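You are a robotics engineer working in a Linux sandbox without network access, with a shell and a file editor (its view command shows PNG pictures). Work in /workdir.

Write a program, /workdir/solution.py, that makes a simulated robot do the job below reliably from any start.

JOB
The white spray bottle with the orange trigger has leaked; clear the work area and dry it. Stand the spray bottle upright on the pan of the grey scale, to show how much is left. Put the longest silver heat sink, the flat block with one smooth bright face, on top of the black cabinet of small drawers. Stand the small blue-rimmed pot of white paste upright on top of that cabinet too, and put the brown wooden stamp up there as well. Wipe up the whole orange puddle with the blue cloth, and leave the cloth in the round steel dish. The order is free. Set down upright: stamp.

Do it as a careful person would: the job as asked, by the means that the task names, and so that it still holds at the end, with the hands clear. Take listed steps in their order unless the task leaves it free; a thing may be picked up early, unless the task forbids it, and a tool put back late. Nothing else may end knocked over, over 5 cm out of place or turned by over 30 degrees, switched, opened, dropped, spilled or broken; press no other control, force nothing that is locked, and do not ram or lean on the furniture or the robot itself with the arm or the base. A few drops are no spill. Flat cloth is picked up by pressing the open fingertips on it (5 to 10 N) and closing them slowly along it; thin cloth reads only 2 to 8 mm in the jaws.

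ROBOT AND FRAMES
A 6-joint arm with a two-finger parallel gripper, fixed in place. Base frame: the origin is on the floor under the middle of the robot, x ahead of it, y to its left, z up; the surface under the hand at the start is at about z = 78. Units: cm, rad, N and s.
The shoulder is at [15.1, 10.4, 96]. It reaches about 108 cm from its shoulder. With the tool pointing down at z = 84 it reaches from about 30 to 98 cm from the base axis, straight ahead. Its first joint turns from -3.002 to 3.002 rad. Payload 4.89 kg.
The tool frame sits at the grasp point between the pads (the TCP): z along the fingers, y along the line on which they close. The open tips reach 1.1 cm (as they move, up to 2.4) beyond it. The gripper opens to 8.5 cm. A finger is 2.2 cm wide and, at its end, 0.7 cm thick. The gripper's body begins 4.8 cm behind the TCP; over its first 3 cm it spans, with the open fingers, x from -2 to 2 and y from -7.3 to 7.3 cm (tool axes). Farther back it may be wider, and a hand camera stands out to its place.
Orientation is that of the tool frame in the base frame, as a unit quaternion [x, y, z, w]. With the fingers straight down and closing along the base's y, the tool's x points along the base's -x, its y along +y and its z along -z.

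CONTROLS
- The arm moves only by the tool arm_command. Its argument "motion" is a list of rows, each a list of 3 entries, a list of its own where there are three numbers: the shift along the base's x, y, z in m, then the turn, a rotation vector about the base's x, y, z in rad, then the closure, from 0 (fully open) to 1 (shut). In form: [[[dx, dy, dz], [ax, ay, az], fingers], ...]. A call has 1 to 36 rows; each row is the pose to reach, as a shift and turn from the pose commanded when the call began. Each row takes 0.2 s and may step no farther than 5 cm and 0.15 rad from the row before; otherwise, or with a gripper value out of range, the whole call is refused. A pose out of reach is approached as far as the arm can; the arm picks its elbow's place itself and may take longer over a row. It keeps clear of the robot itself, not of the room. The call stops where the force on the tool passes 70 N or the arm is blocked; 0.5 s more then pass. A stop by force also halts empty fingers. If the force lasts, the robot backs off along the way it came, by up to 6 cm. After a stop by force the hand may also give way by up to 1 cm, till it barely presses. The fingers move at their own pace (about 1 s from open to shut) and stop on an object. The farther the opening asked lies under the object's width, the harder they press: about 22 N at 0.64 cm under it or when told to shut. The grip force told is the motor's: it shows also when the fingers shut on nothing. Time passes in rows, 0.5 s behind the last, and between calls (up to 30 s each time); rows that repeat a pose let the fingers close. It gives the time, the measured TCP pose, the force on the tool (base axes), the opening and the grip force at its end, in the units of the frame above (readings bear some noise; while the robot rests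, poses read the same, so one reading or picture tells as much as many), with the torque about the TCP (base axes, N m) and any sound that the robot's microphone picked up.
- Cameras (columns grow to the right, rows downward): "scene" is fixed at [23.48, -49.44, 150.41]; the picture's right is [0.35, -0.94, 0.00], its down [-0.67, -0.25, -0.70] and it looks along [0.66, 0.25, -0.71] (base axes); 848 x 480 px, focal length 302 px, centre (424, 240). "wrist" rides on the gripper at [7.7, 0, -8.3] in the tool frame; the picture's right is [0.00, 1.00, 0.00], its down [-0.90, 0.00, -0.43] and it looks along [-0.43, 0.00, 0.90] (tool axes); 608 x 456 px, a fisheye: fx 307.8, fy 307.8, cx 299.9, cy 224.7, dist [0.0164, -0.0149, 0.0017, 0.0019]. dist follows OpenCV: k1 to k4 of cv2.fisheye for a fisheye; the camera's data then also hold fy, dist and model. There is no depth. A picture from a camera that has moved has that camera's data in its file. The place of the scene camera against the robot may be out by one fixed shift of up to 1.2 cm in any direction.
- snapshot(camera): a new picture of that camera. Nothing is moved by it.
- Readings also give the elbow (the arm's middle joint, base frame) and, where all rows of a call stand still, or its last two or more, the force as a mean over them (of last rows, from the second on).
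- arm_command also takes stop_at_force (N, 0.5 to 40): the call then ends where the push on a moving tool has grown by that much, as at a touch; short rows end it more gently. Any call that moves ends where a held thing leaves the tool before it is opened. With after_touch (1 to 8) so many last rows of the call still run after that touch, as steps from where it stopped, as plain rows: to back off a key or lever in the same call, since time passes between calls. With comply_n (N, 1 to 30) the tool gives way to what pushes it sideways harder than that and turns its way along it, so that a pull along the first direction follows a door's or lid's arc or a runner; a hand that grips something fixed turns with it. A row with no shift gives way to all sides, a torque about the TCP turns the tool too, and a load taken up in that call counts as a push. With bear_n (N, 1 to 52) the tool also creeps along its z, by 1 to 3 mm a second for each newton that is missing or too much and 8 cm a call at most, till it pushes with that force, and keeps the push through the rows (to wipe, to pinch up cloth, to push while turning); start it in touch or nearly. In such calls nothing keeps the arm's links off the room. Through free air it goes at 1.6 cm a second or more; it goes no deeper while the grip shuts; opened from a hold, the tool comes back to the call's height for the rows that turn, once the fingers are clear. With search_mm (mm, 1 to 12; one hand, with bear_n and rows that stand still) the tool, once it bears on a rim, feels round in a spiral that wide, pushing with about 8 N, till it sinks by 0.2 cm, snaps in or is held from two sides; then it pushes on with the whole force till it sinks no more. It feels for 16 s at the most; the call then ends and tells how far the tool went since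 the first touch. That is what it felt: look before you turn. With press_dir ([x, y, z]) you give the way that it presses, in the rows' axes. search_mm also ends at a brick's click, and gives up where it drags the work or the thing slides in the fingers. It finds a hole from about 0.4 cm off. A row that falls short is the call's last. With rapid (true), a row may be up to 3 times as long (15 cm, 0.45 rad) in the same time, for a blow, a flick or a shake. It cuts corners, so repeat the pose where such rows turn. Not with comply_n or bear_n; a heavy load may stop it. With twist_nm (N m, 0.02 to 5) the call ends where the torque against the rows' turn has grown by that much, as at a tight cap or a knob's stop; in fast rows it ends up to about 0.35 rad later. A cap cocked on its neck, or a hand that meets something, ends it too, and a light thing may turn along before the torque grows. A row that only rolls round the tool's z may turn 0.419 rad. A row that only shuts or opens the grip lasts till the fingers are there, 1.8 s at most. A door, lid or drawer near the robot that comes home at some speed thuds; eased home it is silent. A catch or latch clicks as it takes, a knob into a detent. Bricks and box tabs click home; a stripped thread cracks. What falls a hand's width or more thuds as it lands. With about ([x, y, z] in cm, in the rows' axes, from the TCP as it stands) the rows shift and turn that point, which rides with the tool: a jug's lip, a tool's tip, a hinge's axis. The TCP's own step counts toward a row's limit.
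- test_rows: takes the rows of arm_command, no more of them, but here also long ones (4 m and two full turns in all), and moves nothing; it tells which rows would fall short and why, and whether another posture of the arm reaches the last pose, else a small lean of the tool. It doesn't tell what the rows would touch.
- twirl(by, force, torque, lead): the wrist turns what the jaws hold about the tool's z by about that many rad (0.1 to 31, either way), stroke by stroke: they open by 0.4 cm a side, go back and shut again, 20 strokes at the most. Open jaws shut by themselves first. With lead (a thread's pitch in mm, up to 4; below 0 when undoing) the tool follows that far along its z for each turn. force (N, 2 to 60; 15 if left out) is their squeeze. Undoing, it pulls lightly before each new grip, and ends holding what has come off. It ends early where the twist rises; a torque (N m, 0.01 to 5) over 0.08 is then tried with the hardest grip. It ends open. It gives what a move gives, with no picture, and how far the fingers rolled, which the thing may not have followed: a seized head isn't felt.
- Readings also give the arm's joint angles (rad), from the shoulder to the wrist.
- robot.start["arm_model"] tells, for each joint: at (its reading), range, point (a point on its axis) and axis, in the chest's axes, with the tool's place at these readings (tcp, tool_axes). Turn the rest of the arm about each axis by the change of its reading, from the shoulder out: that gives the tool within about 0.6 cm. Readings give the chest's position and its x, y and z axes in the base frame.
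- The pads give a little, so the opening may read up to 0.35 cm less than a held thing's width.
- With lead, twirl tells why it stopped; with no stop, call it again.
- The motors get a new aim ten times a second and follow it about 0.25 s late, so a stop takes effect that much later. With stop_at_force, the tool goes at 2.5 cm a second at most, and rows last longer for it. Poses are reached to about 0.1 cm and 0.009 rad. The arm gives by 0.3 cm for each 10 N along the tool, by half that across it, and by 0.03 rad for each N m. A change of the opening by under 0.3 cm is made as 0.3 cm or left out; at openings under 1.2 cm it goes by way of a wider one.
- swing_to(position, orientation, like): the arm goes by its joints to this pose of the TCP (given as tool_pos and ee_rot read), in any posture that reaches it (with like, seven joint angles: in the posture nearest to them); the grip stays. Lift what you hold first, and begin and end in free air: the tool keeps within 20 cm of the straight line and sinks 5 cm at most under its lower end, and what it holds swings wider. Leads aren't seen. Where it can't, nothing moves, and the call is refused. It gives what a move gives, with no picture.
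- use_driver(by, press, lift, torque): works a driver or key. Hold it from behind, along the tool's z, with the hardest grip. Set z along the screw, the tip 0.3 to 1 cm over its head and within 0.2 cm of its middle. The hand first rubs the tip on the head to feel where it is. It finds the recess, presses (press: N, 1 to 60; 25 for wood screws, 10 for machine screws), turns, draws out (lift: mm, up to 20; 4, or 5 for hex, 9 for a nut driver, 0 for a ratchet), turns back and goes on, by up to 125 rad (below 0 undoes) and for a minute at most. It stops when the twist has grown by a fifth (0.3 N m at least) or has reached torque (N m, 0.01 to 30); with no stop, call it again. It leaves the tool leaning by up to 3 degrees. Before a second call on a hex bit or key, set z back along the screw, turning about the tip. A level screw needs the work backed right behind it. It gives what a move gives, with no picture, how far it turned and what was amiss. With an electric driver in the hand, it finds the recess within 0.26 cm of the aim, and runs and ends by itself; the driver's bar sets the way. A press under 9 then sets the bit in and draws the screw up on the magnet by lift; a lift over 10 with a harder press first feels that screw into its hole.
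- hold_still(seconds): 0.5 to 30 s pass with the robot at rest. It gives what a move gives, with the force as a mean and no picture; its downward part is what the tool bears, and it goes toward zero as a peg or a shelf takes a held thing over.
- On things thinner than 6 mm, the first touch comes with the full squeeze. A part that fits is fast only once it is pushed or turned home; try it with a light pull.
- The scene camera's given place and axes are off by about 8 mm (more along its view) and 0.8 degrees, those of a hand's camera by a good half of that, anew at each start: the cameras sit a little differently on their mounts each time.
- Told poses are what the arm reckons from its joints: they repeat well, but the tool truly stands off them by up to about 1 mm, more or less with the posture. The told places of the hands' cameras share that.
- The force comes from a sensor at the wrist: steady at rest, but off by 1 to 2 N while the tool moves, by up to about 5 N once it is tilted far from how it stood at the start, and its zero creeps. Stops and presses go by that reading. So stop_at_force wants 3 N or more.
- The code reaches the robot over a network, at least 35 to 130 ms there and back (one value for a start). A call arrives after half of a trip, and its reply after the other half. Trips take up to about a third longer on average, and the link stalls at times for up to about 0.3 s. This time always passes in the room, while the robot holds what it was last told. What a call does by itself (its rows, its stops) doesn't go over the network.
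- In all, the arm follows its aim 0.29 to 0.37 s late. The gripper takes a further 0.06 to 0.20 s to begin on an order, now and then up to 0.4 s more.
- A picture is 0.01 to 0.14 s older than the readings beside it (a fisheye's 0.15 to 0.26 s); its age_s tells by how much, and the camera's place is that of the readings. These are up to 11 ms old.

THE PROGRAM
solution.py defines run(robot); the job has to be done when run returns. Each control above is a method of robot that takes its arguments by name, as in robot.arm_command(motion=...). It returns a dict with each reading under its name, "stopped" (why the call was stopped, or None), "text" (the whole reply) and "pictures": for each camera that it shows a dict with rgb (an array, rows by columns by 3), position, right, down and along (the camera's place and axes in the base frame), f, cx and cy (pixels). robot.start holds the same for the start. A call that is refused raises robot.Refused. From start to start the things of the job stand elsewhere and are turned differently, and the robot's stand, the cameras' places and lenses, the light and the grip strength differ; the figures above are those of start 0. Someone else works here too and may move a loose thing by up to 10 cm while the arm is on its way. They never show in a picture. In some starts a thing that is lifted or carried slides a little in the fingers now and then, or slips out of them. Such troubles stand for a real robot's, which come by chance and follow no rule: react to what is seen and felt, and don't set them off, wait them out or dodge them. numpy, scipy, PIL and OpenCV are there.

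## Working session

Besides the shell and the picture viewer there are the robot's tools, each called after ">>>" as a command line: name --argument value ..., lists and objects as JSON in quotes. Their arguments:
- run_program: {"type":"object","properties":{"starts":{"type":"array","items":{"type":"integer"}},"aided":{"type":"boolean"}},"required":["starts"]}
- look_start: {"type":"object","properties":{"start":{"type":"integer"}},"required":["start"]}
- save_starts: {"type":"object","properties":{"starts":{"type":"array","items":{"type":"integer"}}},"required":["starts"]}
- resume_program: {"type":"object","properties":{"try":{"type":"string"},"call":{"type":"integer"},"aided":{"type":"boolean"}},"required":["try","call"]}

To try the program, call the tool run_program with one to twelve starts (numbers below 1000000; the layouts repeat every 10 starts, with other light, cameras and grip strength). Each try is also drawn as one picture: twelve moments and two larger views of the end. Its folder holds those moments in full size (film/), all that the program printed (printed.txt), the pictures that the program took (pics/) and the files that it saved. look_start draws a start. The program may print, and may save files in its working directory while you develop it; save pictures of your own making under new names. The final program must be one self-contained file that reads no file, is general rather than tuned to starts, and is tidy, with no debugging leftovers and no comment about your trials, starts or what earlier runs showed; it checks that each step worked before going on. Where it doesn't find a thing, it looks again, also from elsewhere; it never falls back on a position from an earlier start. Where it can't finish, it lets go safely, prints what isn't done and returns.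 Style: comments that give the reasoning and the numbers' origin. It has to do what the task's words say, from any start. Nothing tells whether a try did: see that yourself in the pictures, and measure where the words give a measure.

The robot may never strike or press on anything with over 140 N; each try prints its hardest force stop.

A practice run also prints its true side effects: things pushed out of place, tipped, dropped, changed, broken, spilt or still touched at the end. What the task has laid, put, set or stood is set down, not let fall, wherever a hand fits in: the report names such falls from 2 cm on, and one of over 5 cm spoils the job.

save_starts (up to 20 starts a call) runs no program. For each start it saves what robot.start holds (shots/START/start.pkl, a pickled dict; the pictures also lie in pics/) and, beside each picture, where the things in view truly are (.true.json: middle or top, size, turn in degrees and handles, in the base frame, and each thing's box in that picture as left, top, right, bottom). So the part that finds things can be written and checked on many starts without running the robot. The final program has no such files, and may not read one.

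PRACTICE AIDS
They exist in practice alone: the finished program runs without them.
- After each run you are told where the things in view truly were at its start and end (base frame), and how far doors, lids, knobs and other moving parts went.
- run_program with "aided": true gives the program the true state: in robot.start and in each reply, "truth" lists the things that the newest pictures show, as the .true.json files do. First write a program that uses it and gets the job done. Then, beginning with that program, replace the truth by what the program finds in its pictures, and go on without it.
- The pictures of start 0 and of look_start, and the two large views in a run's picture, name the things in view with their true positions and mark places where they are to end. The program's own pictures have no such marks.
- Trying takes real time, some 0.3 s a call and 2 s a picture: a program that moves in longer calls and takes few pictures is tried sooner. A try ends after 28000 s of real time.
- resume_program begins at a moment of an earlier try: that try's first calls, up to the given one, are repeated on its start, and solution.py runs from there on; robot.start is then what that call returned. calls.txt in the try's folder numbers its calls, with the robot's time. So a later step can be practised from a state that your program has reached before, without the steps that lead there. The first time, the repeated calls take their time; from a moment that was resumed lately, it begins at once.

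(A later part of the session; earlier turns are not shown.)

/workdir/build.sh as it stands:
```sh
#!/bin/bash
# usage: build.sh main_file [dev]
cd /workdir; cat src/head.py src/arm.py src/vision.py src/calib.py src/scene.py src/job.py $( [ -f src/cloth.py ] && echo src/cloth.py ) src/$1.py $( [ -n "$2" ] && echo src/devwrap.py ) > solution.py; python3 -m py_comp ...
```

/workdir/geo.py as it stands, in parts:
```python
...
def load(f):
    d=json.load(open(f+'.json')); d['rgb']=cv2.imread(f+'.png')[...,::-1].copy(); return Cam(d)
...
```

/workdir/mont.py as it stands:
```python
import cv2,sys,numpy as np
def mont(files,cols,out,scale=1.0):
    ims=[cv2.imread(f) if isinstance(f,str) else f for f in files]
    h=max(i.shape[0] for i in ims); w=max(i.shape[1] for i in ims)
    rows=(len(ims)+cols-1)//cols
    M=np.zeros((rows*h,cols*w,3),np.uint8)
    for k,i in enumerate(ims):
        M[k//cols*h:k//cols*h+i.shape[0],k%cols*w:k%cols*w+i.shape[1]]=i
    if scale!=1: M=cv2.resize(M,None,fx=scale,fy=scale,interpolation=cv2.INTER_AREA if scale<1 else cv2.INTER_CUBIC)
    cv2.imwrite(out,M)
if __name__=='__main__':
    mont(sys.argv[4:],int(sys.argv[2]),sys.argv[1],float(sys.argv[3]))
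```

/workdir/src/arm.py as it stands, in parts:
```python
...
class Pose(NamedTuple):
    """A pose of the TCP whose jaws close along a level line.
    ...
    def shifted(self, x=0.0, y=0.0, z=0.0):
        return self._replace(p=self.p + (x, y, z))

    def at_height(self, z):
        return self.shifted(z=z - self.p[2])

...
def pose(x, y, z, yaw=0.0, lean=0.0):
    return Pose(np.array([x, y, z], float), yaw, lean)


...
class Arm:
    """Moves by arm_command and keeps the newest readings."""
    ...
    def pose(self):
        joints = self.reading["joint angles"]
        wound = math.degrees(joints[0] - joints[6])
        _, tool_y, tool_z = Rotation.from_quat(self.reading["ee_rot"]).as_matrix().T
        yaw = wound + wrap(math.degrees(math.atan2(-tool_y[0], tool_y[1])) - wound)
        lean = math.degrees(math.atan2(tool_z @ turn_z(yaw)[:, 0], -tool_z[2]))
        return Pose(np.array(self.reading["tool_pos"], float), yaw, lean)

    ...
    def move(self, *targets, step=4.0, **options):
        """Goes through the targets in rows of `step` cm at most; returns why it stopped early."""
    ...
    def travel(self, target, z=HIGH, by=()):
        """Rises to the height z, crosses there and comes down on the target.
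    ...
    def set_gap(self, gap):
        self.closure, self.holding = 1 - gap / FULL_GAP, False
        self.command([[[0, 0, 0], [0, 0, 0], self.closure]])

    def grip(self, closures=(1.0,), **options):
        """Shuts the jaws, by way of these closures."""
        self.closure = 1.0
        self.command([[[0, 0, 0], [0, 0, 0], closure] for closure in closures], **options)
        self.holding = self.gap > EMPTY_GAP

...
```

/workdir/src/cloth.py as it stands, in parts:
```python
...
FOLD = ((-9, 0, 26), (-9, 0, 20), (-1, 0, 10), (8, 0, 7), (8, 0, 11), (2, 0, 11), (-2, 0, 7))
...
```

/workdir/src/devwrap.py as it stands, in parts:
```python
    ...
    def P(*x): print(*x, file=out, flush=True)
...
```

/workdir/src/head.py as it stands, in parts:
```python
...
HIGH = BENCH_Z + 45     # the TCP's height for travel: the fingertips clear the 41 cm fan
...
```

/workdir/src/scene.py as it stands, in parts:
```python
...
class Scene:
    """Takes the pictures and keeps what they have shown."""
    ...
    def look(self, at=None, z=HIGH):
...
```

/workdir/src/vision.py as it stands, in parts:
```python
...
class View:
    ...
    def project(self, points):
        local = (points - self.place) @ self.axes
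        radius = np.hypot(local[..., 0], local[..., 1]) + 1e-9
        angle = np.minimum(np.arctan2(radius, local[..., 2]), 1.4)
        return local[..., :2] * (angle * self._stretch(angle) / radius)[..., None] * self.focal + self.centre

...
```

View /workdir/runs/017_start36/film.png

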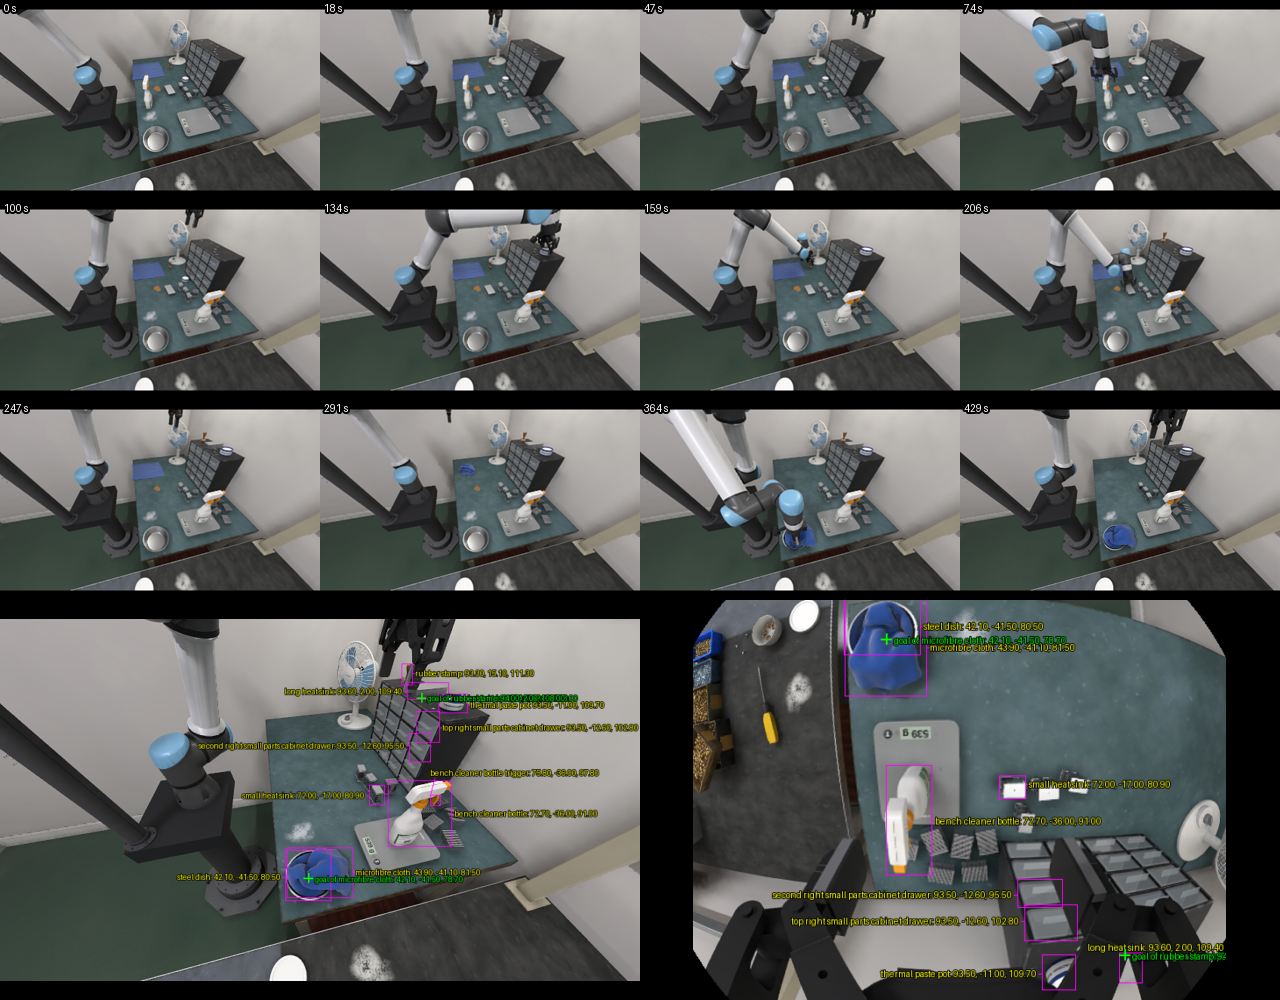

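```bash
cd /workdir && cat > mkexp.py <<'E'
import pickle,sys
starts=[int(a) for a in sys.argv[2:]]; n=int(sys.argv[1])
keys={int(pickle.load(open(f'shots/{s}/start.pkl','rb'))['pictures']['wrist']['rgb'].sum()):i%n for i,s in enumerate(starts)}
print('KEYS =',keys)
E
cat > src/exp5.py <<'E'
def run(robot):
    v = KEYS.get(int(robot.start["pictures"]["wrist"]["rgb"].sum()), 1)
    arm = Arm(robot); scene = Scene(arm); P('VARIANT', v)
    T = {}
    def tr():
        for t in robot.snapshot(camera='wrist')['truth']: T[t['name']] = t
        return T
    arm.travel(pose(42, -30, HIGH)); tr(); arm.travel(pose(42, 30, HIGH)); tr()
    c = np.array(T['microfibre cloth']['centre']); c[2] = 78; d = np.array(T['steel dish']['centre']); d[2] = 78
    def cen():
        arm.move(arm.pose.at_height(105)); return np.append(tr()['microfibre cloth']['centre'][:2], 78)
    def rel(tag, p=None):
        t = tr()['microfibre cloth']; p = arm.pose.p if p is None else p; b = np.array(t['corners']) - p
        P('REL', tag, 'gap', arm.gap, (t['centre'] - p).round(1).tolist(), (np.array(t['own_corners']) - p).round(0).astype(int).tolist(), 'box', b.min(0)[:2].round(), b.max(0)[:2].round())
    def pinch(p, yaw=0, z=104):
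        at = Pose(np.array(p, float), yaw)
        arm.move(at.at_height(max(90, arm.pose.p[2])), at.shifted(z=9)); arm.move(at.shifted(z=6), step=1, stop_at_force=6) or arm.move(at, step=0.4, stop_at_force=6)
        cl = [0] * 2 + np.linspace(0.1, 1, 10).tolist() + [1] * 2
        arm.grip(cl, bear_n=8)
        arm.move(at.at_height(z), step=3)
    def spiral(r, top, low, turns):
        return [(r * math.cos(t) - 1, r * math.sin(t), top + (low - top) * t / (2 * np.pi * turns)) for t in np.arange(0, 2 * np.pi * turns + .01, np.pi / 4)]
    path = [[(-1.5, 0, 24), (-1.5, 0, 9)], spiral(5, 22, 12, 4) + [(-1.5, 0, 9)], [(8, 0, 24), (8, 0, 17), (-7, 0, 15), (-1.5, 0, 9)], spiral(4, 20, 11, 3) + [(-1, 0, 9)]][v]
    folds = 2 if v == 3 else 1; done = 0
    for _ in range(8):
        try:
            pinch(cen())
            if done < folds:
                arm.move(*[Pose(c + p) for p in FOLD], step=2.5); arm.set_gap(8.5); done += 1; continue
            arm.move(Pose(c + (2, 0, 8)), step=3); arm.move(Pose(c + (2, 0, 0)), step=.4, stop_at_force=5)
            arm.move(*[Pose(np.array([c[0] + 2 * math.cos(t), c[1] + 2 * math.sin(t), arm.pose.p[2]])) for t in np.arange(0, 6.3, .8)], step=1.6, bear_n=8)
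            arm.move(arm.pose.at_height(120), Pose(d + (path[0][0], 0, 42))); rel('over')
            arm.move(*[Pose(d + p) for p in path], step=3); rel('low', d)
            arm.move(Pose(d + (path[-1][0], 0, 3.5)), step=0.5, stop_at_force=10)
            arm.set_gap(6); break
        except Lost:
            P('LOST'); arm.set_gap(8.5)
    arm.move(arm.pose.at_height(92), Pose(d + (0, 0, 14)), step=2); rel('free', d)
    arm.set_gap(3); arm.move(Pose(d + (0, 0, 3)), step=.5, stop_at_force=15); arm.move(Pose(d + (0, 0, 13)), step=2); arm.set_gap(8.5)
    scene.look(Pose(d + (4, 0, 36)), 114); rel('end', d); P('DISH', T['steel dish']['centre'] - d)


E
python3 mkexp.py 4 0 1 2 3 5 6 7 9 10 12 13 16 >> src/exp5.py; tail -1 src/exp5.py; ./build.sh exp5 dev
```

```text
KEYS = {63733695: 0, 65008098: 1, 73427100: 2, 72906219: 3, 80797003: 0, 70702860: 1, 76859926: 2, 79663969: 3, 56091653: 0, 75970155: 1, 61312748: 2, 78774818: 3}
1441 solution.py
```

>>> run_program --starts '[0,1,2,3,5,6,7,9,10,12,13,16]' --aided true

```text
start 0: the program ran to its end; ended at 98 s after 41 calls; force stops 0; side effects: cloth was laid on the spill, not wiped over it; picture: runs/018_start0/film.png
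truly, at the start (base frame, cm): bench cleaner bottle middle [48.5, -5.0, 89.2], turned 47.0 degrees; parts scale pan top [71.8, -31.0, 79.8], turned -90.0 degrees; long heat sink middle [61.3, -5.5, 79.4], turned -5.0 degrees; small parts cabinet top top [94.0, 7.0, 108.0], turned -90.0 degrees; thermal paste pot middle [67.6, 14.6, 79.7], turned 129.0 degrees; rubber stamp middle [73.5, 39.5, 81.3], turned -90.0 degrees; microfibre cloth middle [48.1, 39.9, 78.3], its own corners [[31.6, 56.9, 78.3], [31.3, 24.5, 78.4], [63.6, 23.7, 78.3], [63.8, 56.0, 78.5]], 100% lying open; steel dish middle [40.9, -34.4, 80.5], turned -131.0 degrees; bench cleaner bottle trigger middle [46.4, -7.3, 96.0], turned to -0.0 degrees (shut 0.0, open 20.0)
truly, at the end (base frame, cm): bench cleaner bottle middle [48.5, -5.0, 89.2], turned 47.0 degrees; parts scale pan top [71.8, -31.0, 79.8], turned -90.0 degrees; long heat sink middle [61.3, -5.5, 79.4], turned -5.0 degrees; thermal paste pot middle [67.6, 14.6, 79.7], turned 129.0 degrees; rubber stamp middle [73.5, 39.5, 81.3], turned -90.0 degrees; microfibre cloth middle [40.4, -34.4, 81.9], its own corners [[38.6, -38.1, 78.7], [40.5, -36.4, 78.7], [38.9, -32.7, 79.2], [39.7, -35.1, 79.7]], 12% lying open; steel dish middle [40.9, -34.4, 80.5], turned -131.0 degrees; bench cleaner bottle trigger middle [46.4, -7.3, 96.0], turned to -0.0 degrees (shut 0.0, open 20.0); parts scale tare button middle [61.4, -36.5, 79.9], slid to -0.0 (shut 0.0, open 0.2); lid middle [33.5, -55.5, 78.5], turned -90.0 degrees; parts scale middle [70.0, -31.0, 78.9], turned -90.0 degrees
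truly, parts that move: bench cleaner bottle trigger turns from 0 (shut) to 20 (open) degrees: -0 at the start, -0 to -0 on the way, -0 at the end; desk fan speed dial turns from 0 (shut) to 120 (open) degrees: 0 at the start, 0 to 0 on the way, 0 at the end; desk fan vanes turns from 0 (shut) to 180 (open) degrees: 0 at the start, 0 to 0 on the way, 0 at the end; parts scale tare button slides from 0 (shut) to 2 (open) mm: -0 at the start, -0 to -0 on the way, -0 at the end

start 1: the program ran to its end; ended at 102 s after 41 calls; force stops 0; side effects: cloth was laid on the spill, not wiped over it; picture: runs/018_start1/film.png
truly, at the start (base frame, cm): bench cleaner bottle middle [41.5, -11.3, 89.2], turned -65.0 degrees; parts scale pan top [71.8, -36.0, 79.8], turned -90.0 degrees; long heat sink middle [53.5, -12.8, 79.4], turned 131.0 degrees; small parts cabinet top top [94.0, 2.0, 108.0], turned -90.0 degrees; thermal paste pot middle [82.4, 18.0, 79.7], turned -169.0 degrees; rubber stamp middle [73.5, 34.5, 81.3], turned -90.0 degrees; microfibre cloth middle [48.1, 34.9, 78.3], its own corners [[31.6, 51.8, 78.3], [31.3, 19.5, 78.4], [63.6, 18.7, 78.3], [63.8, 50.9, 78.5]], 100% lying open; steel dish middle [39.6, -42.0, 80.5], turned 101.0 degrees; bench cleaner bottle trigger middle [40.2, -8.6, 96.0], turned to -0.0 degrees (shut 0.0, open 20.0)
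truly, at the end (base frame, cm): bench cleaner bottle middle [41.5, -11.3, 89.2], turned -65.0 degrees; parts scale pan top [71.8, -36.0, 79.8], turned -90.0 degrees; long heat sink middle [53.5, -12.8, 79.4], turned 131.0 degrees; small parts cabinet top top [94.0, 2.0, 108.0], turned -90.0 degrees; thermal paste pot middle [82.4, 18.0, 79.7], turned -169.0 degrees; rubber stamp middle [73.5, 34.5, 81.3], turned -90.0 degrees; microfibre cloth middle [39.6, -42.1, 82.1], its own corners [[38.8, -44.5, 78.7], [37.2, -45.5, 78.7], [42.1, -39.9, 78.8], [41.5, -42.6, 80.9]], 15% lying open; steel dish middle [39.6, -42.0, 80.5], turned 101.0 degrees; bench cleaner bottle trigger middle [40.2, -8.6, 96.0], turned to -0.0 degrees (shut 0.0, open 20.0); parts scale tare button middle [61.4, -41.5, 79.9], slid to -0.0 (shut 0.0, open 0.2); lid middle [33.5, -60.5, 78.5], turned -90.0 degrees; parts scale middle [70.0, -36.0, 78.9], turned -90.0 degrees
truly, parts that move: bench cleaner bottle trigger turns from 0 (shut) to 20 (open) degrees: -0 at the start, -0 to -0 on the way, -0 at the end; desk fan vanes turns from 0 (shut) to 180 (open) degrees: 0 at the start, 0 to 0 on the way, 0 at the end; desk fan speed dial turns from 0 (shut) to 120 (open) degrees: 0 at the start, 0 to 0 on the way, 0 at the end; parts scale tare button slides from 0 (shut) to 2 (open) mm: -0 at the start, -0 to -0 on the way, -0 at the end

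start 2: the program ran to its end; ended at 97 s after 41 calls; force stops 0; side effects: cloth was laid on the spill, not wiped over it; picture: runs/018_start2/film.png
truly, at the start (base frame, cm): bench cleaner bottle middle [31.4, -16.7, 89.2], turned -46.0 degrees; parts scale pan top [61.8, -36.0, 79.8], turned -90.0 degrees; long heat sink middle [48.4, -17.3, 79.4], turned 163.0 degrees; small parts cabinet top top [84.0, 2.0, 108.0], turned -90.0 degrees; thermal paste pot middle [65.0, 20.6, 79.7], turned -136.0 degrees; rubber stamp middle [63.5, 34.5, 81.3], turned -90.0 degrees; microfibre cloth middle [38.1, 34.9, 78.3], its own corners [[21.6, 51.9, 78.3], [21.3, 19.5, 78.4], [53.6, 18.7, 78.3], [53.8, 51.0, 78.5]], 100% lying open; steel dish middle [31.6, -39.0, 80.5], turned -86.0 degrees; bench cleaner bottle trigger middle [29.3, -14.5, 96.0], turned to -0.0 degrees (shut 0.0, open 20.0)
truly, at the end (base frame, cm): bench cleaner bottle middle [31.4, -16.7, 89.2], turned -46.0 degrees; parts scale pan top [61.8, -36.0, 79.8], turned -90.0 degrees; long heat sink middle [48.4, -17.3, 79.4], turned 163.0 degrees; small parts cabinet top top [84.0, 2.0, 108.0], turned -90.0 degrees; thermal paste pot middle [65.0, 20.6, 79.7], turned -136.0 degrees; rubber stamp middle [63.5, 34.5, 81.3], turned -90.0 degrees; microfibre cloth middle [31.0, -39.0, 82.2], its own corners [[28.8, -42.6, 78.7], [29.9, -42.7, 78.7], [33.7, -39.5, 78.7], [33.4, -39.3, 80.3]], 13% lying open; steel dish middle [31.6, -39.0, 80.5], turned -86.0 degrees; bench cleaner bottle trigger middle [29.3, -14.5, 96.0], turned to -0.0 degrees (shut 0.0, open 20.0); parts scale tare button middle [51.4, -41.5, 79.9], slid to -0.0 (shut 0.0, open 0.2); parts scale middle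 [60.0, -36.0, 78.9], turned -90.0 degrees; lid middle [23.5, -60.5, 78.5], turned -90.0 degrees
truly, parts that move: bench cleaner bottle trigger turns from 0 (shut) to 20 (open) degrees: -0 at the start, -0 to -0 on the way, -0 at the end; desk fan vanes turns from 0 (shut) to 180 (open) degrees: 0 at the start, 0 to 0 on the way, 0 at the end; desk fan speed dial turns from 0 (shut) to 120 (open) degrees: 0 at the start, 0 to 0 on the way, 0 at the end; top left small parts cabinet drawer slides from 0 (shut) to 125 (open) mm: 0 at the start, 0 to 0 on the way, 0 at the end; second left small parts cabinet drawer slides from 0 (shut) to 125 (open) mm: 0 at the start, 0 to 0 on the way, 0 at the end; parts scale tare button slides from 0 (shut) to 2 (open) mm: -0 at the start, -0 to -0 on the way, -0 at the end

start 3: the program ran to its end; ended at 101 s after 41 calls; force stops 0; side effects: cloth was laid on the spill, not wiped over it; picture: runs/018_start3/film.png
truly, at the start (base frame, cm): bench cleaner bottle middle [42.8, -23.4, 89.2], turned 37.0 degrees; parts scale pan top [71.8, -41.0, 79.8], turned -90.0 degrees; long heat sink middle [41.0, -9.5, 79.4], turned 102.0 degrees; small parts cabinet top top [94.0, -3.0, 108.0], turned -90.0 degrees; thermal paste pot middle [82.5, 9.4, 79.7], turned -92.0 degrees; rubber stamp middle [73.5, 29.5, 81.3], turned -90.0 degrees; microfibre cloth middle [48.1, 29.9, 78.3], its own corners [[31.6, 46.9, 78.3], [31.3, 14.5, 78.4], [63.6, 13.7, 78.3], [63.8, 46.0, 78.5]], 100% lying open; steel dish middle [42.5, -46.9, 80.5], turned -170.0 degrees; bench cleaner bottle trigger middle [40.4, -25.2, 96.0], turned to -0.0 degrees (shut 0.0, open 20.0)
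truly, at the end (base frame, cm): bench cleaner bottle middle [42.8, -23.4, 89.2], turned 37.0 degrees; parts scale pan top [71.8, -41.0, 79.8], turned -90.0 degrees; long heat sink middle [41.0, -9.5, 79.4], turned 102.0 degrees; thermal paste pot middle [82.5, 9.4, 79.7], turned -92.0 degrees; rubber stamp middle [73.5, 29.5, 81.3], turned -90.0 degrees; microfibre cloth middle [42.3, -46.6, 81.9], its own corners [[39.8, -50.5, 78.7], [38.6, -49.5, 79.4], [44.5, -44.7, 78.7], [45.0, -42.6, 79.1]], 15% lying open; steel dish middle [42.5, -46.7, 80.5], turned -170.0 degrees; bench cleaner bottle trigger middle [40.4, -25.2, 96.0], turned to -0.0 degrees (shut 0.0, open 20.0); parts scale tare button middle [61.4, -46.5, 79.9], slid to -0.0 (shut 0.0, open 0.2); lid middle [33.5, -65.5, 78.5], turned -90.0 degrees; parts scale middle [70.0, -41.0, 78.9], turned -90.0 degrees
truly, parts that move: bench cleaner bottle trigger turns from 0 (shut) to 20 (open) degrees: -0 at the start, -0 to -0 on the way, -0 at the end; desk fan vanes turns from 0 (shut) to 180 (open) degrees: 0 at the start, 0 to 0 on the way, 0 at the end; desk fan speed dial turns from 0 (shut) to 120 (open) degrees: 0 at the start, 0 to 0 on the way, 0 at the end; parts scale tare button slides from 0 (shut) to 2 (open) mm: -0 at the start, -0 to -0 on the way, -0 at the end

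start 5: the program ran to its end; ended at 105 s after 41 calls; force stops 0; side effects: cloth was laid on the spill, not wiped over it; picture: runs/018_start5/film.png
truly, at the start (base frame, cm): bench cleaner bottle middle [40.9, -24.2, 89.2], turned -3.0 degrees; parts scale pan top [71.8, -41.0, 79.8], turned -90.0 degrees; long heat sink middle [59.9, -19.3, 79.4], turned -94.0 degrees; small parts cabinet top top [94.0, -3.0, 108.0], turned -90.0 degrees; thermal paste pot middle [72.9, 20.3, 79.7], turned 104.0 degrees; rubber stamp middle [73.5, 29.5, 81.3], turned -90.0 degrees; microfibre cloth middle [48.1, 29.9, 78.3], its own corners [[31.6, 46.8, 78.3], [31.3, 14.5, 78.4], [63.6, 13.7, 78.3], [63.8, 45.9, 78.5]], 100% lying open; steel dish middle [48.0, -44.4, 80.5], turned -24.0 degrees
truly, at the end (base frame, cm): bench cleaner bottle middle [40.9, -24.2, 89.2], turned -3.0 degrees; parts scale pan top [71.8, -41.0, 79.8], turned -90.0 degrees; long heat sink middle [59.9, -19.3, 79.4], turned -94.0 degrees; thermal paste pot middle [72.9, 20.3, 79.7], turned 104.0 degrees; rubber stamp middle [73.5, 29.5, 81.3], turned -90.0 degrees; microfibre cloth middle [47.6, -44.3, 81.9], its own corners [[47.4, -42.3, 78.7], [46.7, -44.3, 78.7], [48.1, -42.5, 79.0], [48.3, -43.9, 78.6]], 12% lying open; steel dish middle [48.0, -44.4, 80.5], turned -24.0 degrees; bench cleaner bottle trigger middle [37.9, -24.0, 96.0], turned to -0.0 degrees (shut 0.0, open 20.0); parts scale tare button middle [61.4, -46.5, 79.9], slid to -0.0 (shut 0.0, open 0.2); parts scale middle [70.0, -41.0, 78.9], turned -90.0 degrees; small heat sink middle [72.0, -22.0, 80.9], turned -90.0 degrees
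truly, parts that move: bench cleaner bottle trigger turns from 0 (shut) to 20 (open) degrees: -0 at the start, -0 to -0 on the way, -0 at the end; desk fan vanes turns from 0 (shut) to 180 (open) degrees: 0 at the start, 0 to 0 on the way, 0 at the end; desk fan speed dial turns from 0 (shut) to 120 (open) degrees: 0 at the start, 0 to 0 on the way, 0 at the end; parts scale tare button slides from 0 (shut) to 2 (open) mm: -0 at the start, -0 to -0 on the way, -0 at the end

start 6: the program ran to its end; ended at 99 s after 41 calls; force stops 0; side effects: cloth was laid on the spill, not wiped over it; picture: runs/018_start6/film.png
truly, at the start (base frame, cm): bench cleaner bottle middle [42.4, -14.2, 89.2], turned -107.0 degrees; parts scale pan top [71.8, -36.0, 79.8], turned -90.0 degrees; long heat sink middle [61.3, -4.3, 79.4], turned -86.0 degrees; small parts cabinet top top [94.0, 2.0, 108.0], turned -90.0 degrees; thermal paste pot middle [80.1, 7.1, 79.7], turned -20.0 degrees; rubber stamp middle [73.5, 34.5, 81.3], turned -90.0 degrees; microfibre cloth middle [48.1, 34.9, 78.3], its own corners [[31.6, 51.8, 78.3], [31.3, 19.5, 78.4], [63.6, 18.7, 78.3], [63.8, 50.9, 78.5]], 100% lying open; steel dish middle [42.2, -42.3, 80.5], turned 118.0 degrees; bench cleaner bottle trigger middle [43.3, -11.3, 96.0], turned to -0.0 degrees (shut 0.0, open 20.0)
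truly, at the end (base frame, cm): bench cleaner bottle middle [42.4, -14.2, 89.2], turned -107.0 degrees; parts scale pan top [71.8, -36.0, 79.8], turned -90.0 degrees; long heat sink middle [61.3, -4.3, 79.4], turned -86.0 degrees; small parts cabinet top top [94.0, 2.0, 108.0], turned -90.0 degrees; thermal paste pot middle [80.1, 7.1, 79.7], turned -20.0 degrees; rubber stamp middle [73.5, 34.5, 81.3], turned -90.0 degrees; microfibre cloth middle [41.8, -42.2, 82.4], its own corners [[40.6, -44.8, 78.7], [40.5, -46.4, 78.7], [43.1, -39.2, 79.3], [42.5, -40.5, 79.8]], 13% lying open; steel dish middle [42.2, -42.3, 80.5], turned 118.0 degrees; parts scale tare button middle [61.4, -41.5, 79.9], slid to -0.0 (shut 0.0, open 0.2); lid middle [33.5, -60.5, 78.5], turned -90.0 degrees; parts scale middle [70.0, -36.0, 78.9], turned -90.0 degrees
truly, parts that move: bench cleaner bottle trigger turns from 0 (shut) to 20 (open) degrees: -0 at the start, -0 to -0 on the way, -0 at the end; desk fan vanes turns from 0 (shut) to 180 (open) degrees: 0 at the start, 0 to 0 on the way, 0 at the end; desk fan speed dial turns from 0 (shut) to 120 (open) degrees: 0 at the start, 0 to 0 on the way, 0 at the end; parts scale tare button slides from 0 (shut) to 2 (open) mm: -0 at the start, -0 to -0 on the way, -0 at the end

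start 7: the program ran to its end; ended at 101 s after 41 calls; force stops 0; side effects: cloth was laid on the spill, not wiped over it; picture: runs/018_start7/film.png
truly, at the start (base frame, cm): bench cleaner bottle middle [31.1, -19.6, 89.2], turned 58.0 degrees; parts scale pan top [61.8, -36.0, 79.8], turned -90.0 degrees; long heat sink middle [43.6, -22.1, 79.4], turned 168.0 degrees; small parts cabinet top top [84.0, 2.0, 108.0], turned -90.0 degrees; thermal paste pot middle [39.1, 14.4, 79.7], turned 7.0 degrees; rubber stamp middle [63.5, 34.5, 81.3], turned -90.0 degrees; microfibre cloth middle [38.1, 34.9, 78.3], its own corners [[21.6, 51.8, 78.3], [21.3, 19.5, 78.4], [53.6, 18.7, 78.3], [53.8, 51.0, 78.5]], 100% lying open; steel dish middle [33.7, -42.1, 80.5], turned -154.0 degrees; bench cleaner bottle trigger middle [29.5, -22.2, 96.0], turned to -0.0 degrees (shut 0.0, open 20.0)
truly, at the end (base frame, cm): bench cleaner bottle middle [31.1, -19.6, 89.2], turned 58.0 degrees; parts scale pan top [61.8, -36.0, 79.8], turned -90.0 degrees; long heat sink middle [43.6, -22.1, 79.4], turned 168.0 degrees; small parts cabinet top top [84.0, 2.0, 108.0], turned -90.0 degrees; thermal paste pot middle [39.1, 14.4, 79.7], turned 7.0 degrees; rubber stamp middle [63.5, 34.5, 81.3], turned -90.0 degrees; microfibre cloth middle [33.1, -42.2, 82.2], its own corners [[32.4, -45.5, 78.6], [36.6, -45.0, 78.7], [32.5, -44.4, 79.9], [32.6, -43.1, 79.0]], 12% lying open; steel dish middle [33.7, -42.1, 80.5], turned -154.0 degrees; bench cleaner bottle trigger middle [29.5, -22.2, 96.0], turned to -0.0 degrees (shut 0.0, open 20.0); parts scale tare button middle [51.4, -41.5, 79.9], slid to -0.0 (shut 0.0, open 0.2); parts scale middle [60.0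, -36.0, 78.9], turned -90.0 degrees; lid middle [23.5, -60.5, 78.5], turned -90.0 degrees
truly, parts that move: bench cleaner bottle trigger turns from 0 (shut) to 20 (open) degrees: -0 at the start, -0 to -0 on the way, -0 at the end; desk fan vanes turns from 0 (shut) to 180 (open) degrees: 0 at the start, 0 to 0 on the way, 0 at the end; desk fan speed dial turns from 0 (shut) to 120 (open) degrees: 0 at the start, 0 to 0 on the way, 0 at the end; top left small parts cabinet drawer slides from 0 (shut) to 125 (open) mm: 0 at the start, 0 to 0 on the way, 0 at the end; second left small parts cabinet drawer slides from 0 (shut) to 125 (open) mm: 0 at the start, 0 to 0 on the way, 0 at the end; parts scale tare button slides from 0 (shut) to 2 (open) mm: -0 at the start, -0 to -0 on the way, -0 at the end

start 9: the program ran to its end; ended at 98 s after 41 calls; force stops 0; side effects: cloth was laid on the spill, not wiped over it; picture: runs/018_start9/film.png
truly, at the start (base frame, cm): bench cleaner bottle middle [45.7, -16.0, 89.2], turned -21.0 degrees; parts scale pan top [71.8, -36.0, 79.8], turned -90.0 degrees; long heat sink middle [60.4, -15.0, 79.4], turned 34.0 degrees; small parts cabinet top top [94.0, 2.0, 108.0], turned -90.0 degrees; thermal paste pot middle [78.4, 8.1, 79.7], turned -148.0 degrees; rubber stamp middle [73.5, 34.5, 81.3], turned -90.0 degrees; microfibre cloth middle [48.1, 34.9, 78.3], its own corners [[31.6, 51.8, 78.3], [31.3, 19.5, 78.4], [63.6, 18.7, 78.3], [63.8, 50.9, 78.5]], 100% lying open; steel dish middle [45.8, -43.5, 80.5], turned 123.0 degrees; bench cleaner bottle trigger middle [42.8, -14.9, 96.0], turned to -0.0 degrees (shut 0.0, open 20.0)
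truly, at the end (base frame, cm): bench cleaner bottle middle [45.7, -16.0, 89.2], turned -21.0 degrees; parts scale pan top [71.8, -36.0, 79.8], turned -90.0 degrees; long heat sink middle [60.4, -15.0, 79.4], turned 34.0 degrees; thermal paste pot middle [78.4, 8.1, 79.7], turned -148.0 degrees; rubber stamp middle [73.5, 34.5, 81.3], turned -90.0 degrees; microfibre cloth middle [45.4, -43.8, 81.8], its own corners [[47.6, -47.7, 78.7], [42.2, -42.7, 78.6], [43.6, -48.6, 82.1], [45.8, -43.9, 79.0]], 12% lying open; steel dish middle [45.8, -43.5, 80.5], turned 123.0 degrees; bench cleaner bottle trigger middle [42.8, -14.9, 96.0], turned to -0.0 degrees (shut 0.0, open 20.0); parts scale tare button middle [61.4, -41.5, 79.9], slid to -0.0 (shut 0.0, open 0.2); parts scale middle [70.0, -36.0, 78.9], turned -90.0 degrees; lid middle [33.5, -60.5, 78.5], turned -90.0 degrees; hand screwdriver middle [52.1, -71.4, 79.2], turned 10.0 degrees
truly, parts that move: bench cleaner bottle trigger turns from 0 (shut) to 20 (open) degrees: -0 at the start, -0 to -0 on the way, -0 at the end; desk fan vanes turns from 0 (shut) to 180 (open) degrees: 0 at the start, 0 to 0 on the way, 0 at the end; desk fan speed dial turns from 0 (shut) to 120 (open) degrees: 0 at the start, 0 to 0 on the way, 0 at the end; parts scale tare button slides from 0 (shut) to 2 (open) mm: -0 at the start, -0 to -0 on the way, -0 at the end

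start 10: the program ran to its end; ended at 98 s after 41 calls; force stops 0; side effects: cloth was laid on the spill, not wiped over it; picture: runs/018_start10/film.png
truly, at the start (base frame, cm): bench cleaner bottle middle [48.5, -5.0, 89.2], turned 47.0 degrees; parts scale pan top [71.8, -31.0, 79.8], turned -90.0 degrees; long heat sink middle [61.3, -5.5, 79.4], turned -5.0 degrees; small parts cabinet top top [94.0, 7.0, 108.0], turned -90.0 degrees; thermal paste pot middle [67.6, 14.6, 79.7], turned 129.0 degrees; rubber stamp middle [73.5, 39.5, 81.3], turned -90.0 degrees; microfibre cloth middle [48.1, 39.9, 78.3], its own corners [[31.6, 56.8, 78.3], [31.3, 24.5, 78.4], [63.6, 23.7, 78.3], [63.8, 55.9, 78.5]], 100% lying open; steel dish middle [40.9, -34.4, 80.5], turned -131.0 degrees; bench cleaner bottle trigger middle [46.4, -7.3, 96.0], turned to -0.0 degrees (shut 0.0, open 20.0)
truly, at the end (base frame, cm): bench cleaner bottle middle [48.5, -5.0, 89.2], turned 47.0 degrees; parts scale pan top [71.8, -31.0, 79.8], turned -90.0 degrees; long heat sink middle [61.3, -5.5, 79.4], turned -5.0 degrees; thermal paste pot middle [67.6, 14.6, 79.7], turned 129.0 degrees; rubber stamp middle [73.5, 39.5, 81.3], turned -90.0 degrees; microfibre cloth middle [40.5, -34.4, 81.9], its own corners [[38.1, -37.4, 78.7], [44.5, -33.5, 78.7], [42.7, -33.7, 78.6], [41.6, -33.1, 78.6]], 12% lying open; steel dish middle [40.9, -34.4, 80.5], turned -131.0 degrees; bench cleaner bottle trigger middle [46.4, -7.3, 96.0], turned to -0.0 degrees (shut 0.0, open 20.0); parts scale tare button middle [61.4, -36.5, 79.9], slid to -0.0 (shut 0.0, open 0.2); lid middle [33.5, -55.5, 78.5], turned -90.0 degrees; parts scale middle [70.0, -31.0, 78.9],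 turned -90.0 degrees
truly, parts that move: bench cleaner bottle trigger turns from 0 (shut) to 20 (open) degrees: -0 at the start, -0 to -0 on the way, -0 at the end; desk fan speed dial turns from 0 (shut) to 120 (open) degrees: 0 at the start, 0 to 0 on the way, 0 at the end; desk fan vanes turns from 0 (shut) to 180 (open) degrees: 0 at the start, 0 to 0 on the way, 0 at the end; parts scale tare button slides from 0 (shut) to 2 (open) mm: -0 at the start, -0 to -0 on the way, -0 at the end

start 12: the program ran to its end; ended at 99 s after 41 calls; force stops 0; side effects: cloth was laid on the spill, not wiped over it; picture: runs/018_start12/film.png
truly, at the start (base frame, cm): bench cleaner bottle middle [31.4, -16.7, 89.2], turned -46.0 degrees; parts scale pan top [61.8, -36.0, 79.8], turned -90.0 degrees; long heat sink middle [48.4, -17.3, 79.4], turned 163.0 degrees; small parts cabinet top top [84.0, 2.0, 108.0], turned -90.0 degrees; thermal paste pot middle [65.0, 20.6, 79.7], turned -136.0 degrees; rubber stamp middle [63.5, 34.5, 81.3], turned -90.0 degrees; microfibre cloth middle [38.1, 34.9, 78.3], its own corners [[21.6, 51.9, 78.3], [21.3, 19.5, 78.4], [53.6, 18.7, 78.3], [53.8, 51.0, 78.5]], 100% lying open; steel dish middle [31.6, -39.0, 80.5], turned -86.0 degrees; bench cleaner bottle trigger middle [29.3, -14.5, 96.0], turned to -0.0 degrees (shut 0.0, open 20.0)
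truly, at the end (base frame, cm): bench cleaner bottle middle [31.4, -16.7, 89.2], turned -46.0 degrees; parts scale pan top [61.8, -36.0, 79.8], turned -90.0 degrees; long heat sink middle [48.4, -17.3, 79.4], turned 163.0 degrees; small parts cabinet top top [84.0, 2.0, 108.0], turned -90.0 degrees; thermal paste pot middle [65.0, 20.6, 79.7], turned -136.0 degrees; rubber stamp middle [63.5, 34.5, 81.3], turned -90.0 degrees; microfibre cloth middle [31.6, -39.0, 82.0], its own corners [[30.0, -42.6, 78.7], [31.7, -43.7, 78.8], [35.9, -37.3, 78.8], [34.4, -38.5, 80.0]], 16% lying open; steel dish middle [31.6, -39.0, 80.5], turned -86.0 degrees; bench cleaner bottle trigger middle [29.3, -14.5, 96.0], turned to -0.0 degrees (shut 0.0, open 20.0); parts scale tare button middle [51.4, -41.5, 79.9], slid to -0.0 (shut 0.0, open 0.2); parts scale middle [60.0, -36.0, 78.9], turned -90.0 degrees; lid middle [23.5, -60.5, 78.5], turned -90.0 degrees
truly, parts that move: bench cleaner bottle trigger turns from 0 (shut) to 20 (open) degrees: -0 at the start, -0 to -0 on the way, -0 at the end; desk fan vanes turns from 0 (shut) to 180 (open) degrees: 0 at the start, 0 to 0 on the way, 0 at the end; desk fan speed dial turns from 0 (shut) to 120 (open) degrees: 0 at the start, 0 to 0 on the way, 0 at the end; top left small parts cabinet drawer slides from 0 (shut) to 125 (open) mm: 0 at the start, 0 to 0 on the way, 0 at the end; second left small parts cabinet drawer slides from 0 (shut) to 125 (open) mm: 0 at the start, 0 to 0 on the way, 0 at the end; parts scale tare button slides from 0 (shut) to 2 (open) mm: -0 at the start, -0 to -0 on the way, -0 at the end

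start 13: the program ran to its end; ended at 97 s after 41 calls; force stops 0; side effects: cloth was laid on the spill, not wiped over it; picture: runs/018_start13/film.png
truly, at the start (base frame, cm): bench cleaner bottle middle [42.8, -23.4, 89.2], turned 37.0 degrees; parts scale pan top [71.8, -41.0, 79.8], turned -90.0 degrees; long heat sink middle [41.0, -9.5, 79.4], turned 102.0 degrees; small parts cabinet top top [94.0, -3.0, 108.0], turned -90.0 degrees; thermal paste pot middle [82.5, 9.4, 79.7], turned -92.0 degrees; rubber stamp middle [73.5, 29.5, 81.3], turned -90.0 degrees; microfibre cloth middle [48.1, 29.9, 78.3], its own corners [[31.6, 46.9, 78.3], [31.3, 14.5, 78.4], [63.6, 13.7, 78.3], [63.8, 46.0, 78.5]], 100% lying open; steel dish middle [42.5, -46.9, 80.5], turned -170.0 degrees; bench cleaner bottle trigger middle [40.4, -25.2, 96.0], turned to -0.0 degrees (shut 0.0, open 20.0)
truly, at the end (base frame, cm): bench cleaner bottle middle [42.8, -23.4, 89.2], turned 37.0 degrees; parts scale pan top [71.8, -41.0, 79.8], turned -90.0 degrees; long heat sink middle [41.0, -9.5, 79.4], turned 102.0 degrees; small parts cabinet top top [94.0, -3.0, 108.0], turned -90.0 degrees; thermal paste pot middle [82.5, 9.4, 79.7], turned -92.0 degrees; rubber stamp middle [73.5, 29.5, 81.3], turned -90.0 degrees; microfibre cloth middle [41.9, -46.8, 82.1], its own corners [[38.5, -44.7, 78.7], [40.7, -46.3, 78.7], [39.5, -46.6, 79.6], [40.8, -45.8, 78.9]], 12% lying open; steel dish middle [42.5, -46.9, 80.5], turned -170.0 degrees; bench cleaner bottle trigger middle [40.4, -25.2, 96.0], turned to -0.0 degrees (shut 0.0, open 20.0); parts scale tare button middle [61.4, -46.5, 79.9], slid to -0.0 (shut 0.0, open 0.2); lid middle [33.5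, -65.5, 78.5], turned -90.0 degrees; parts scale middle [70.0, -41.0, 78.9], turned -90.0 degrees
truly, parts that move: bench cleaner bottle trigger turns from 0 (shut) to 20 (open) degrees: -0 at the start, -0 to -0 on the way, -0 at the end; desk fan vanes turns from 0 (shut) to 180 (open) degrees: 0 at the start, 0 to 0 on the way, 0 at the end; desk fan speed dial turns from 0 (shut) to 120 (open) degrees: 0 at the start, 0 to 0 on the way, 0 at the end; parts scale tare button slides from 0 (shut) to 2 (open) mm: -0 at the start, -0 to -0 on the way, -0 at the end

start 16: the program ran to its end; ended at 102 s after 41 calls; force stops 0; side effects: cloth was laid on the spill, not wiped over it; picture: runs/018_start16/film.png
truly, at the start (base frame, cm): bench cleaner bottle middle [42.4, -14.2, 89.2], turned -107.0 degrees; parts scale pan top [71.8, -36.0, 79.8], turned -90.0 degrees; long heat sink middle [61.3, -4.3, 79.4], turned -86.0 degrees; small parts cabinet top top [94.0, 2.0, 108.0], turned -90.0 degrees; thermal paste pot middle [80.1, 7.1, 79.7], turned -20.0 degrees; rubber stamp middle [73.5, 34.5, 81.3], turned -90.0 degrees; microfibre cloth middle [48.1, 34.9, 78.3], its own corners [[31.6, 51.8, 78.3], [31.3, 19.5, 78.4], [63.6, 18.7, 78.3], [63.8, 50.9, 78.5]], 100% lying open; steel dish middle [42.2, -42.3, 80.5], turned 118.0 degrees
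truly, at the end (base frame, cm): bench cleaner bottle middle [42.4, -14.2, 89.2], turned -107.0 degrees; parts scale pan top [71.8, -36.0, 79.8], turned -90.0 degrees; long heat sink middle [61.3, -4.3, 79.4], turned -86.0 degrees; small parts cabinet top top [94.0, 2.0, 108.0], turned -90.0 degrees; thermal paste pot middle [80.1, 7.1, 79.7], turned -20.0 degrees; rubber stamp middle [73.5, 34.5, 81.3], turned -90.0 degrees; microfibre cloth middle [42.2, -42.4, 81.9], its own corners [[39.0, -45.3, 78.7], [41.3, -43.5, 78.7], [43.9, -41.5, 78.7], [43.7, -42.3, 79.2]], 13% lying open; steel dish middle [42.2, -42.3, 80.5], turned 119.0 degrees; parts scale tare button middle [61.4, -41.5, 79.9], slid to -0.0 (shut 0.0, open 0.2); lid middle [33.5, -60.5, 78.5], turned -90.0 degrees; parts scale middle [70.0, -36.0, 78.9], turned -90.0 degrees
truly, parts that move: bench cleaner bottle trigger turns from 0 (shut) to 20 (open) degrees: -0 at the start, -0 to -0 on the way, -0 at the end; desk fan vanes turns from 0 (shut) to 180 (open) degrees: 0 at the start, 0 to 0 on the way, 0 at the end; desk fan speed dial turns from 0 (shut) to 120 (open) degrees: 0 at the start, 0 to 0 on the way, 0 at the end; parts scale tare button slides from 0 (shut) to 2 (open) mm: -0 at the start, -0 to -0 on the way, -0 at the end
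```

```bash
cd /workdir; for s in 0 5 10 1 6 12 2 7 13 3 9 16; do echo "$s $(grep -h VARIANT runs/018_start$s/log.txt) $(grep -h -E 'REL (over|end)|LOST' runs/018_start$s/log.txt | sed 's/REL//; s/, /,/g' | tr '\n' ' ')"; done; cat > t11.py <<'E'
from dev import *
ims=[]
for s in (0,5,10,1,6,12,2,7,13,3,9,16):
    sc,V=load(f'018_start{s}',False); v=V[-2]; c=np.array(v.T['steel dish']['centre'])
    px=v.project(c).round().astype(int); r=int(13*v.focal[0]/np.linalg.norm(c-v.place))
    im=cv2.getRectSubPix(v.rgb[...,::-1].copy(),(2*r,2*r),tuple(map(float,px))); im=cv2.resize(im,(200,200),interpolation=cv2.INTER_CUBIC)
    cv2.putText(im,str(s),(4,16),0,.55,(0,255,255),1); ims.append(im)
mont(ims,6,'v/a.png')
E
python3 t11.py
```

```text
0 VARIANT 1  over gap 2.36 [0.2,-0.3,-3.3] [[-7,1,-13],[-1,-4,-13],[-3,0,-9],[0,0,-5]] box [-7. -6.] [5. 5.]  end gap 8.53 [-0.5,0.0,3.9] [[-2,-4,1],[0,-2,1],[-2,2,1],[-1,-1,2]] box [-7. -5.] [4. 4.] 
5 VARIANT 1  over gap 2.0 [0.4,-0.0,-3.0] [[-7,2,-11],[-3,-1,-12],[-2,1,-9],[6,5,-14]] box [-7. -5.] [8. 4.]  end gap 8.48 [-0.4,0.1,3.9] [[-1,2,1],[-1,0,1],[0,2,1],[0,0,1]] box [-7. -5.] [6. 3.] 
10 VARIANT 1  over gap 2.09 [0.5,-0.2,-4.5] [[-5,1,-14],[3,-5,-14],[-1,0,-10],[3,6,-14]] box [-6. -7.] [7. 6.]  end gap 8.47 [-0.4,0.0,3.9] [[-3,-3,1],[4,1,1],[2,1,1],[1,1,1]] box [-7. -5.] [5. 4.] 
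1 VARIANT 1  over gap 1.99 [0.4,-0.0,-4.2] [[-5,3,-14],[-6,0,-13],[2,-1,-14],[3,0,-6]] box [-6. -6.] [7. 5.]  end gap 8.48 [0.0,-0.1,4.1] [[-1,-2,1],[-2,-4,1],[2,2,1],[2,-1,3]] box [-6. -3.] [10.  4.] 
6 VARIANT 1  over gap 2.16 [0.1,0.2,-3.2] [[-6,4,-13],[-6,1,-13],[-1,1,-10],[2,2,-6]] box [-6. -4.] [8. 4.]  end gap 8.52 [-0.4,0.1,4.4] [[-2,-2,1],[-2,-4,1],[1,3,1],[0,2,2]] box [-7. -6.] [7. 5.] 
12 VARIANT 1  over gap 2.0 [0.5,-0.0,-4.3] [[-6,2,-14],[-3,0,-14],[2,-1,-12],[4,0,-6]] box [-7. -5.] [9. 2.]  end gap 8.48 [0.0,0.0,4.0] [[-2,-4,1],[0,-5,1],[4,2,1],[3,0,2]] box [-7. -5.] [9. 6.] 
2 VARIANT 1  over gap 2.2 [0.1,0.0,-3.7] [[-6,1,-13],[-6,-2,-11],[1,0,-12],[3,0,-6]] box [-7. -6.] [8. 4.]  end gap 8.5 [-0.6,0.0,4.2] [[-3,-4,1],[-2,-4,1],[2,0,1],[2,0,2]] box [-6. -6.] [6. 5.] 
7 VARIANT 1  over gap 1.96 [0.1,-0.1,-3.5] [[-3,1,-15],[-2,-3,-13],[-2,-1,-10],[-3,0,-10]] box [-6. -5.] [6. 4.]  end gap 8.51 [-0.6,-0.1,4.2] [[-1,-3,1],[3,-3,1],[-1,-2,2],[-1,-1,1]] box [-6. -5.] [4. 4.] 
13 VARIANT 1  over gap 2.04 [0.2,-0.2,-2.6] [[-7,2,-11],[-5,-2,-11],[-4,0,-6],[0,2,-7]] box [-8. -6.] [6. 4.]  end gap 8.52 [-0.6,0.1,4.1] [[-4,2,1],[-2,1,1],[-3,0,2],[-2,1,1]] box [-7. -4.] [4. 4.] 
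3 VARIANT 1  over gap 2.16 [0.4,0.3,-4.5] [[-6,2,-15],[-5,0,-12],[1,-1,-13],[4,6,-14]] box [-6. -6.] [9. 5.]  end gap 8.52 [-0.2,0.3,3.9] [[-3,-4,1],[-4,-3,1],[2,2,1],[2,4,1]] box [-7. -5.] [10.  4.] 
9 VARIANT 1  over gap 2.32 [0.5,-0.1,-3.2] [[-4,1,-14],[-7,-1,-9],[2,-1,-12],[1,0,-4]] box [-8. -6.] [7. 3.]  end gap 8.51 [-0.4,-0.3,3.8] [[2,-4,1],[-4,1,1],[-2,-5,4],[0,0,1]] box [-6. -6.] [5. 4.] 
16 VARIANT 1  over gap 2.44 [0.3,-0.2,-3.9] [[-8,-2,-9],[-2,-3,-15],[2,-3,-13],[0,-1,-11]] box [-8. -6.] [8. 4.]  end gap 8.48 [0.0,-0.1,3.9] [[-3,-3,1],[-1,-1,1],[2,1,1],[2,0,1]] box [-6. -6.] [9. 5.] 
```

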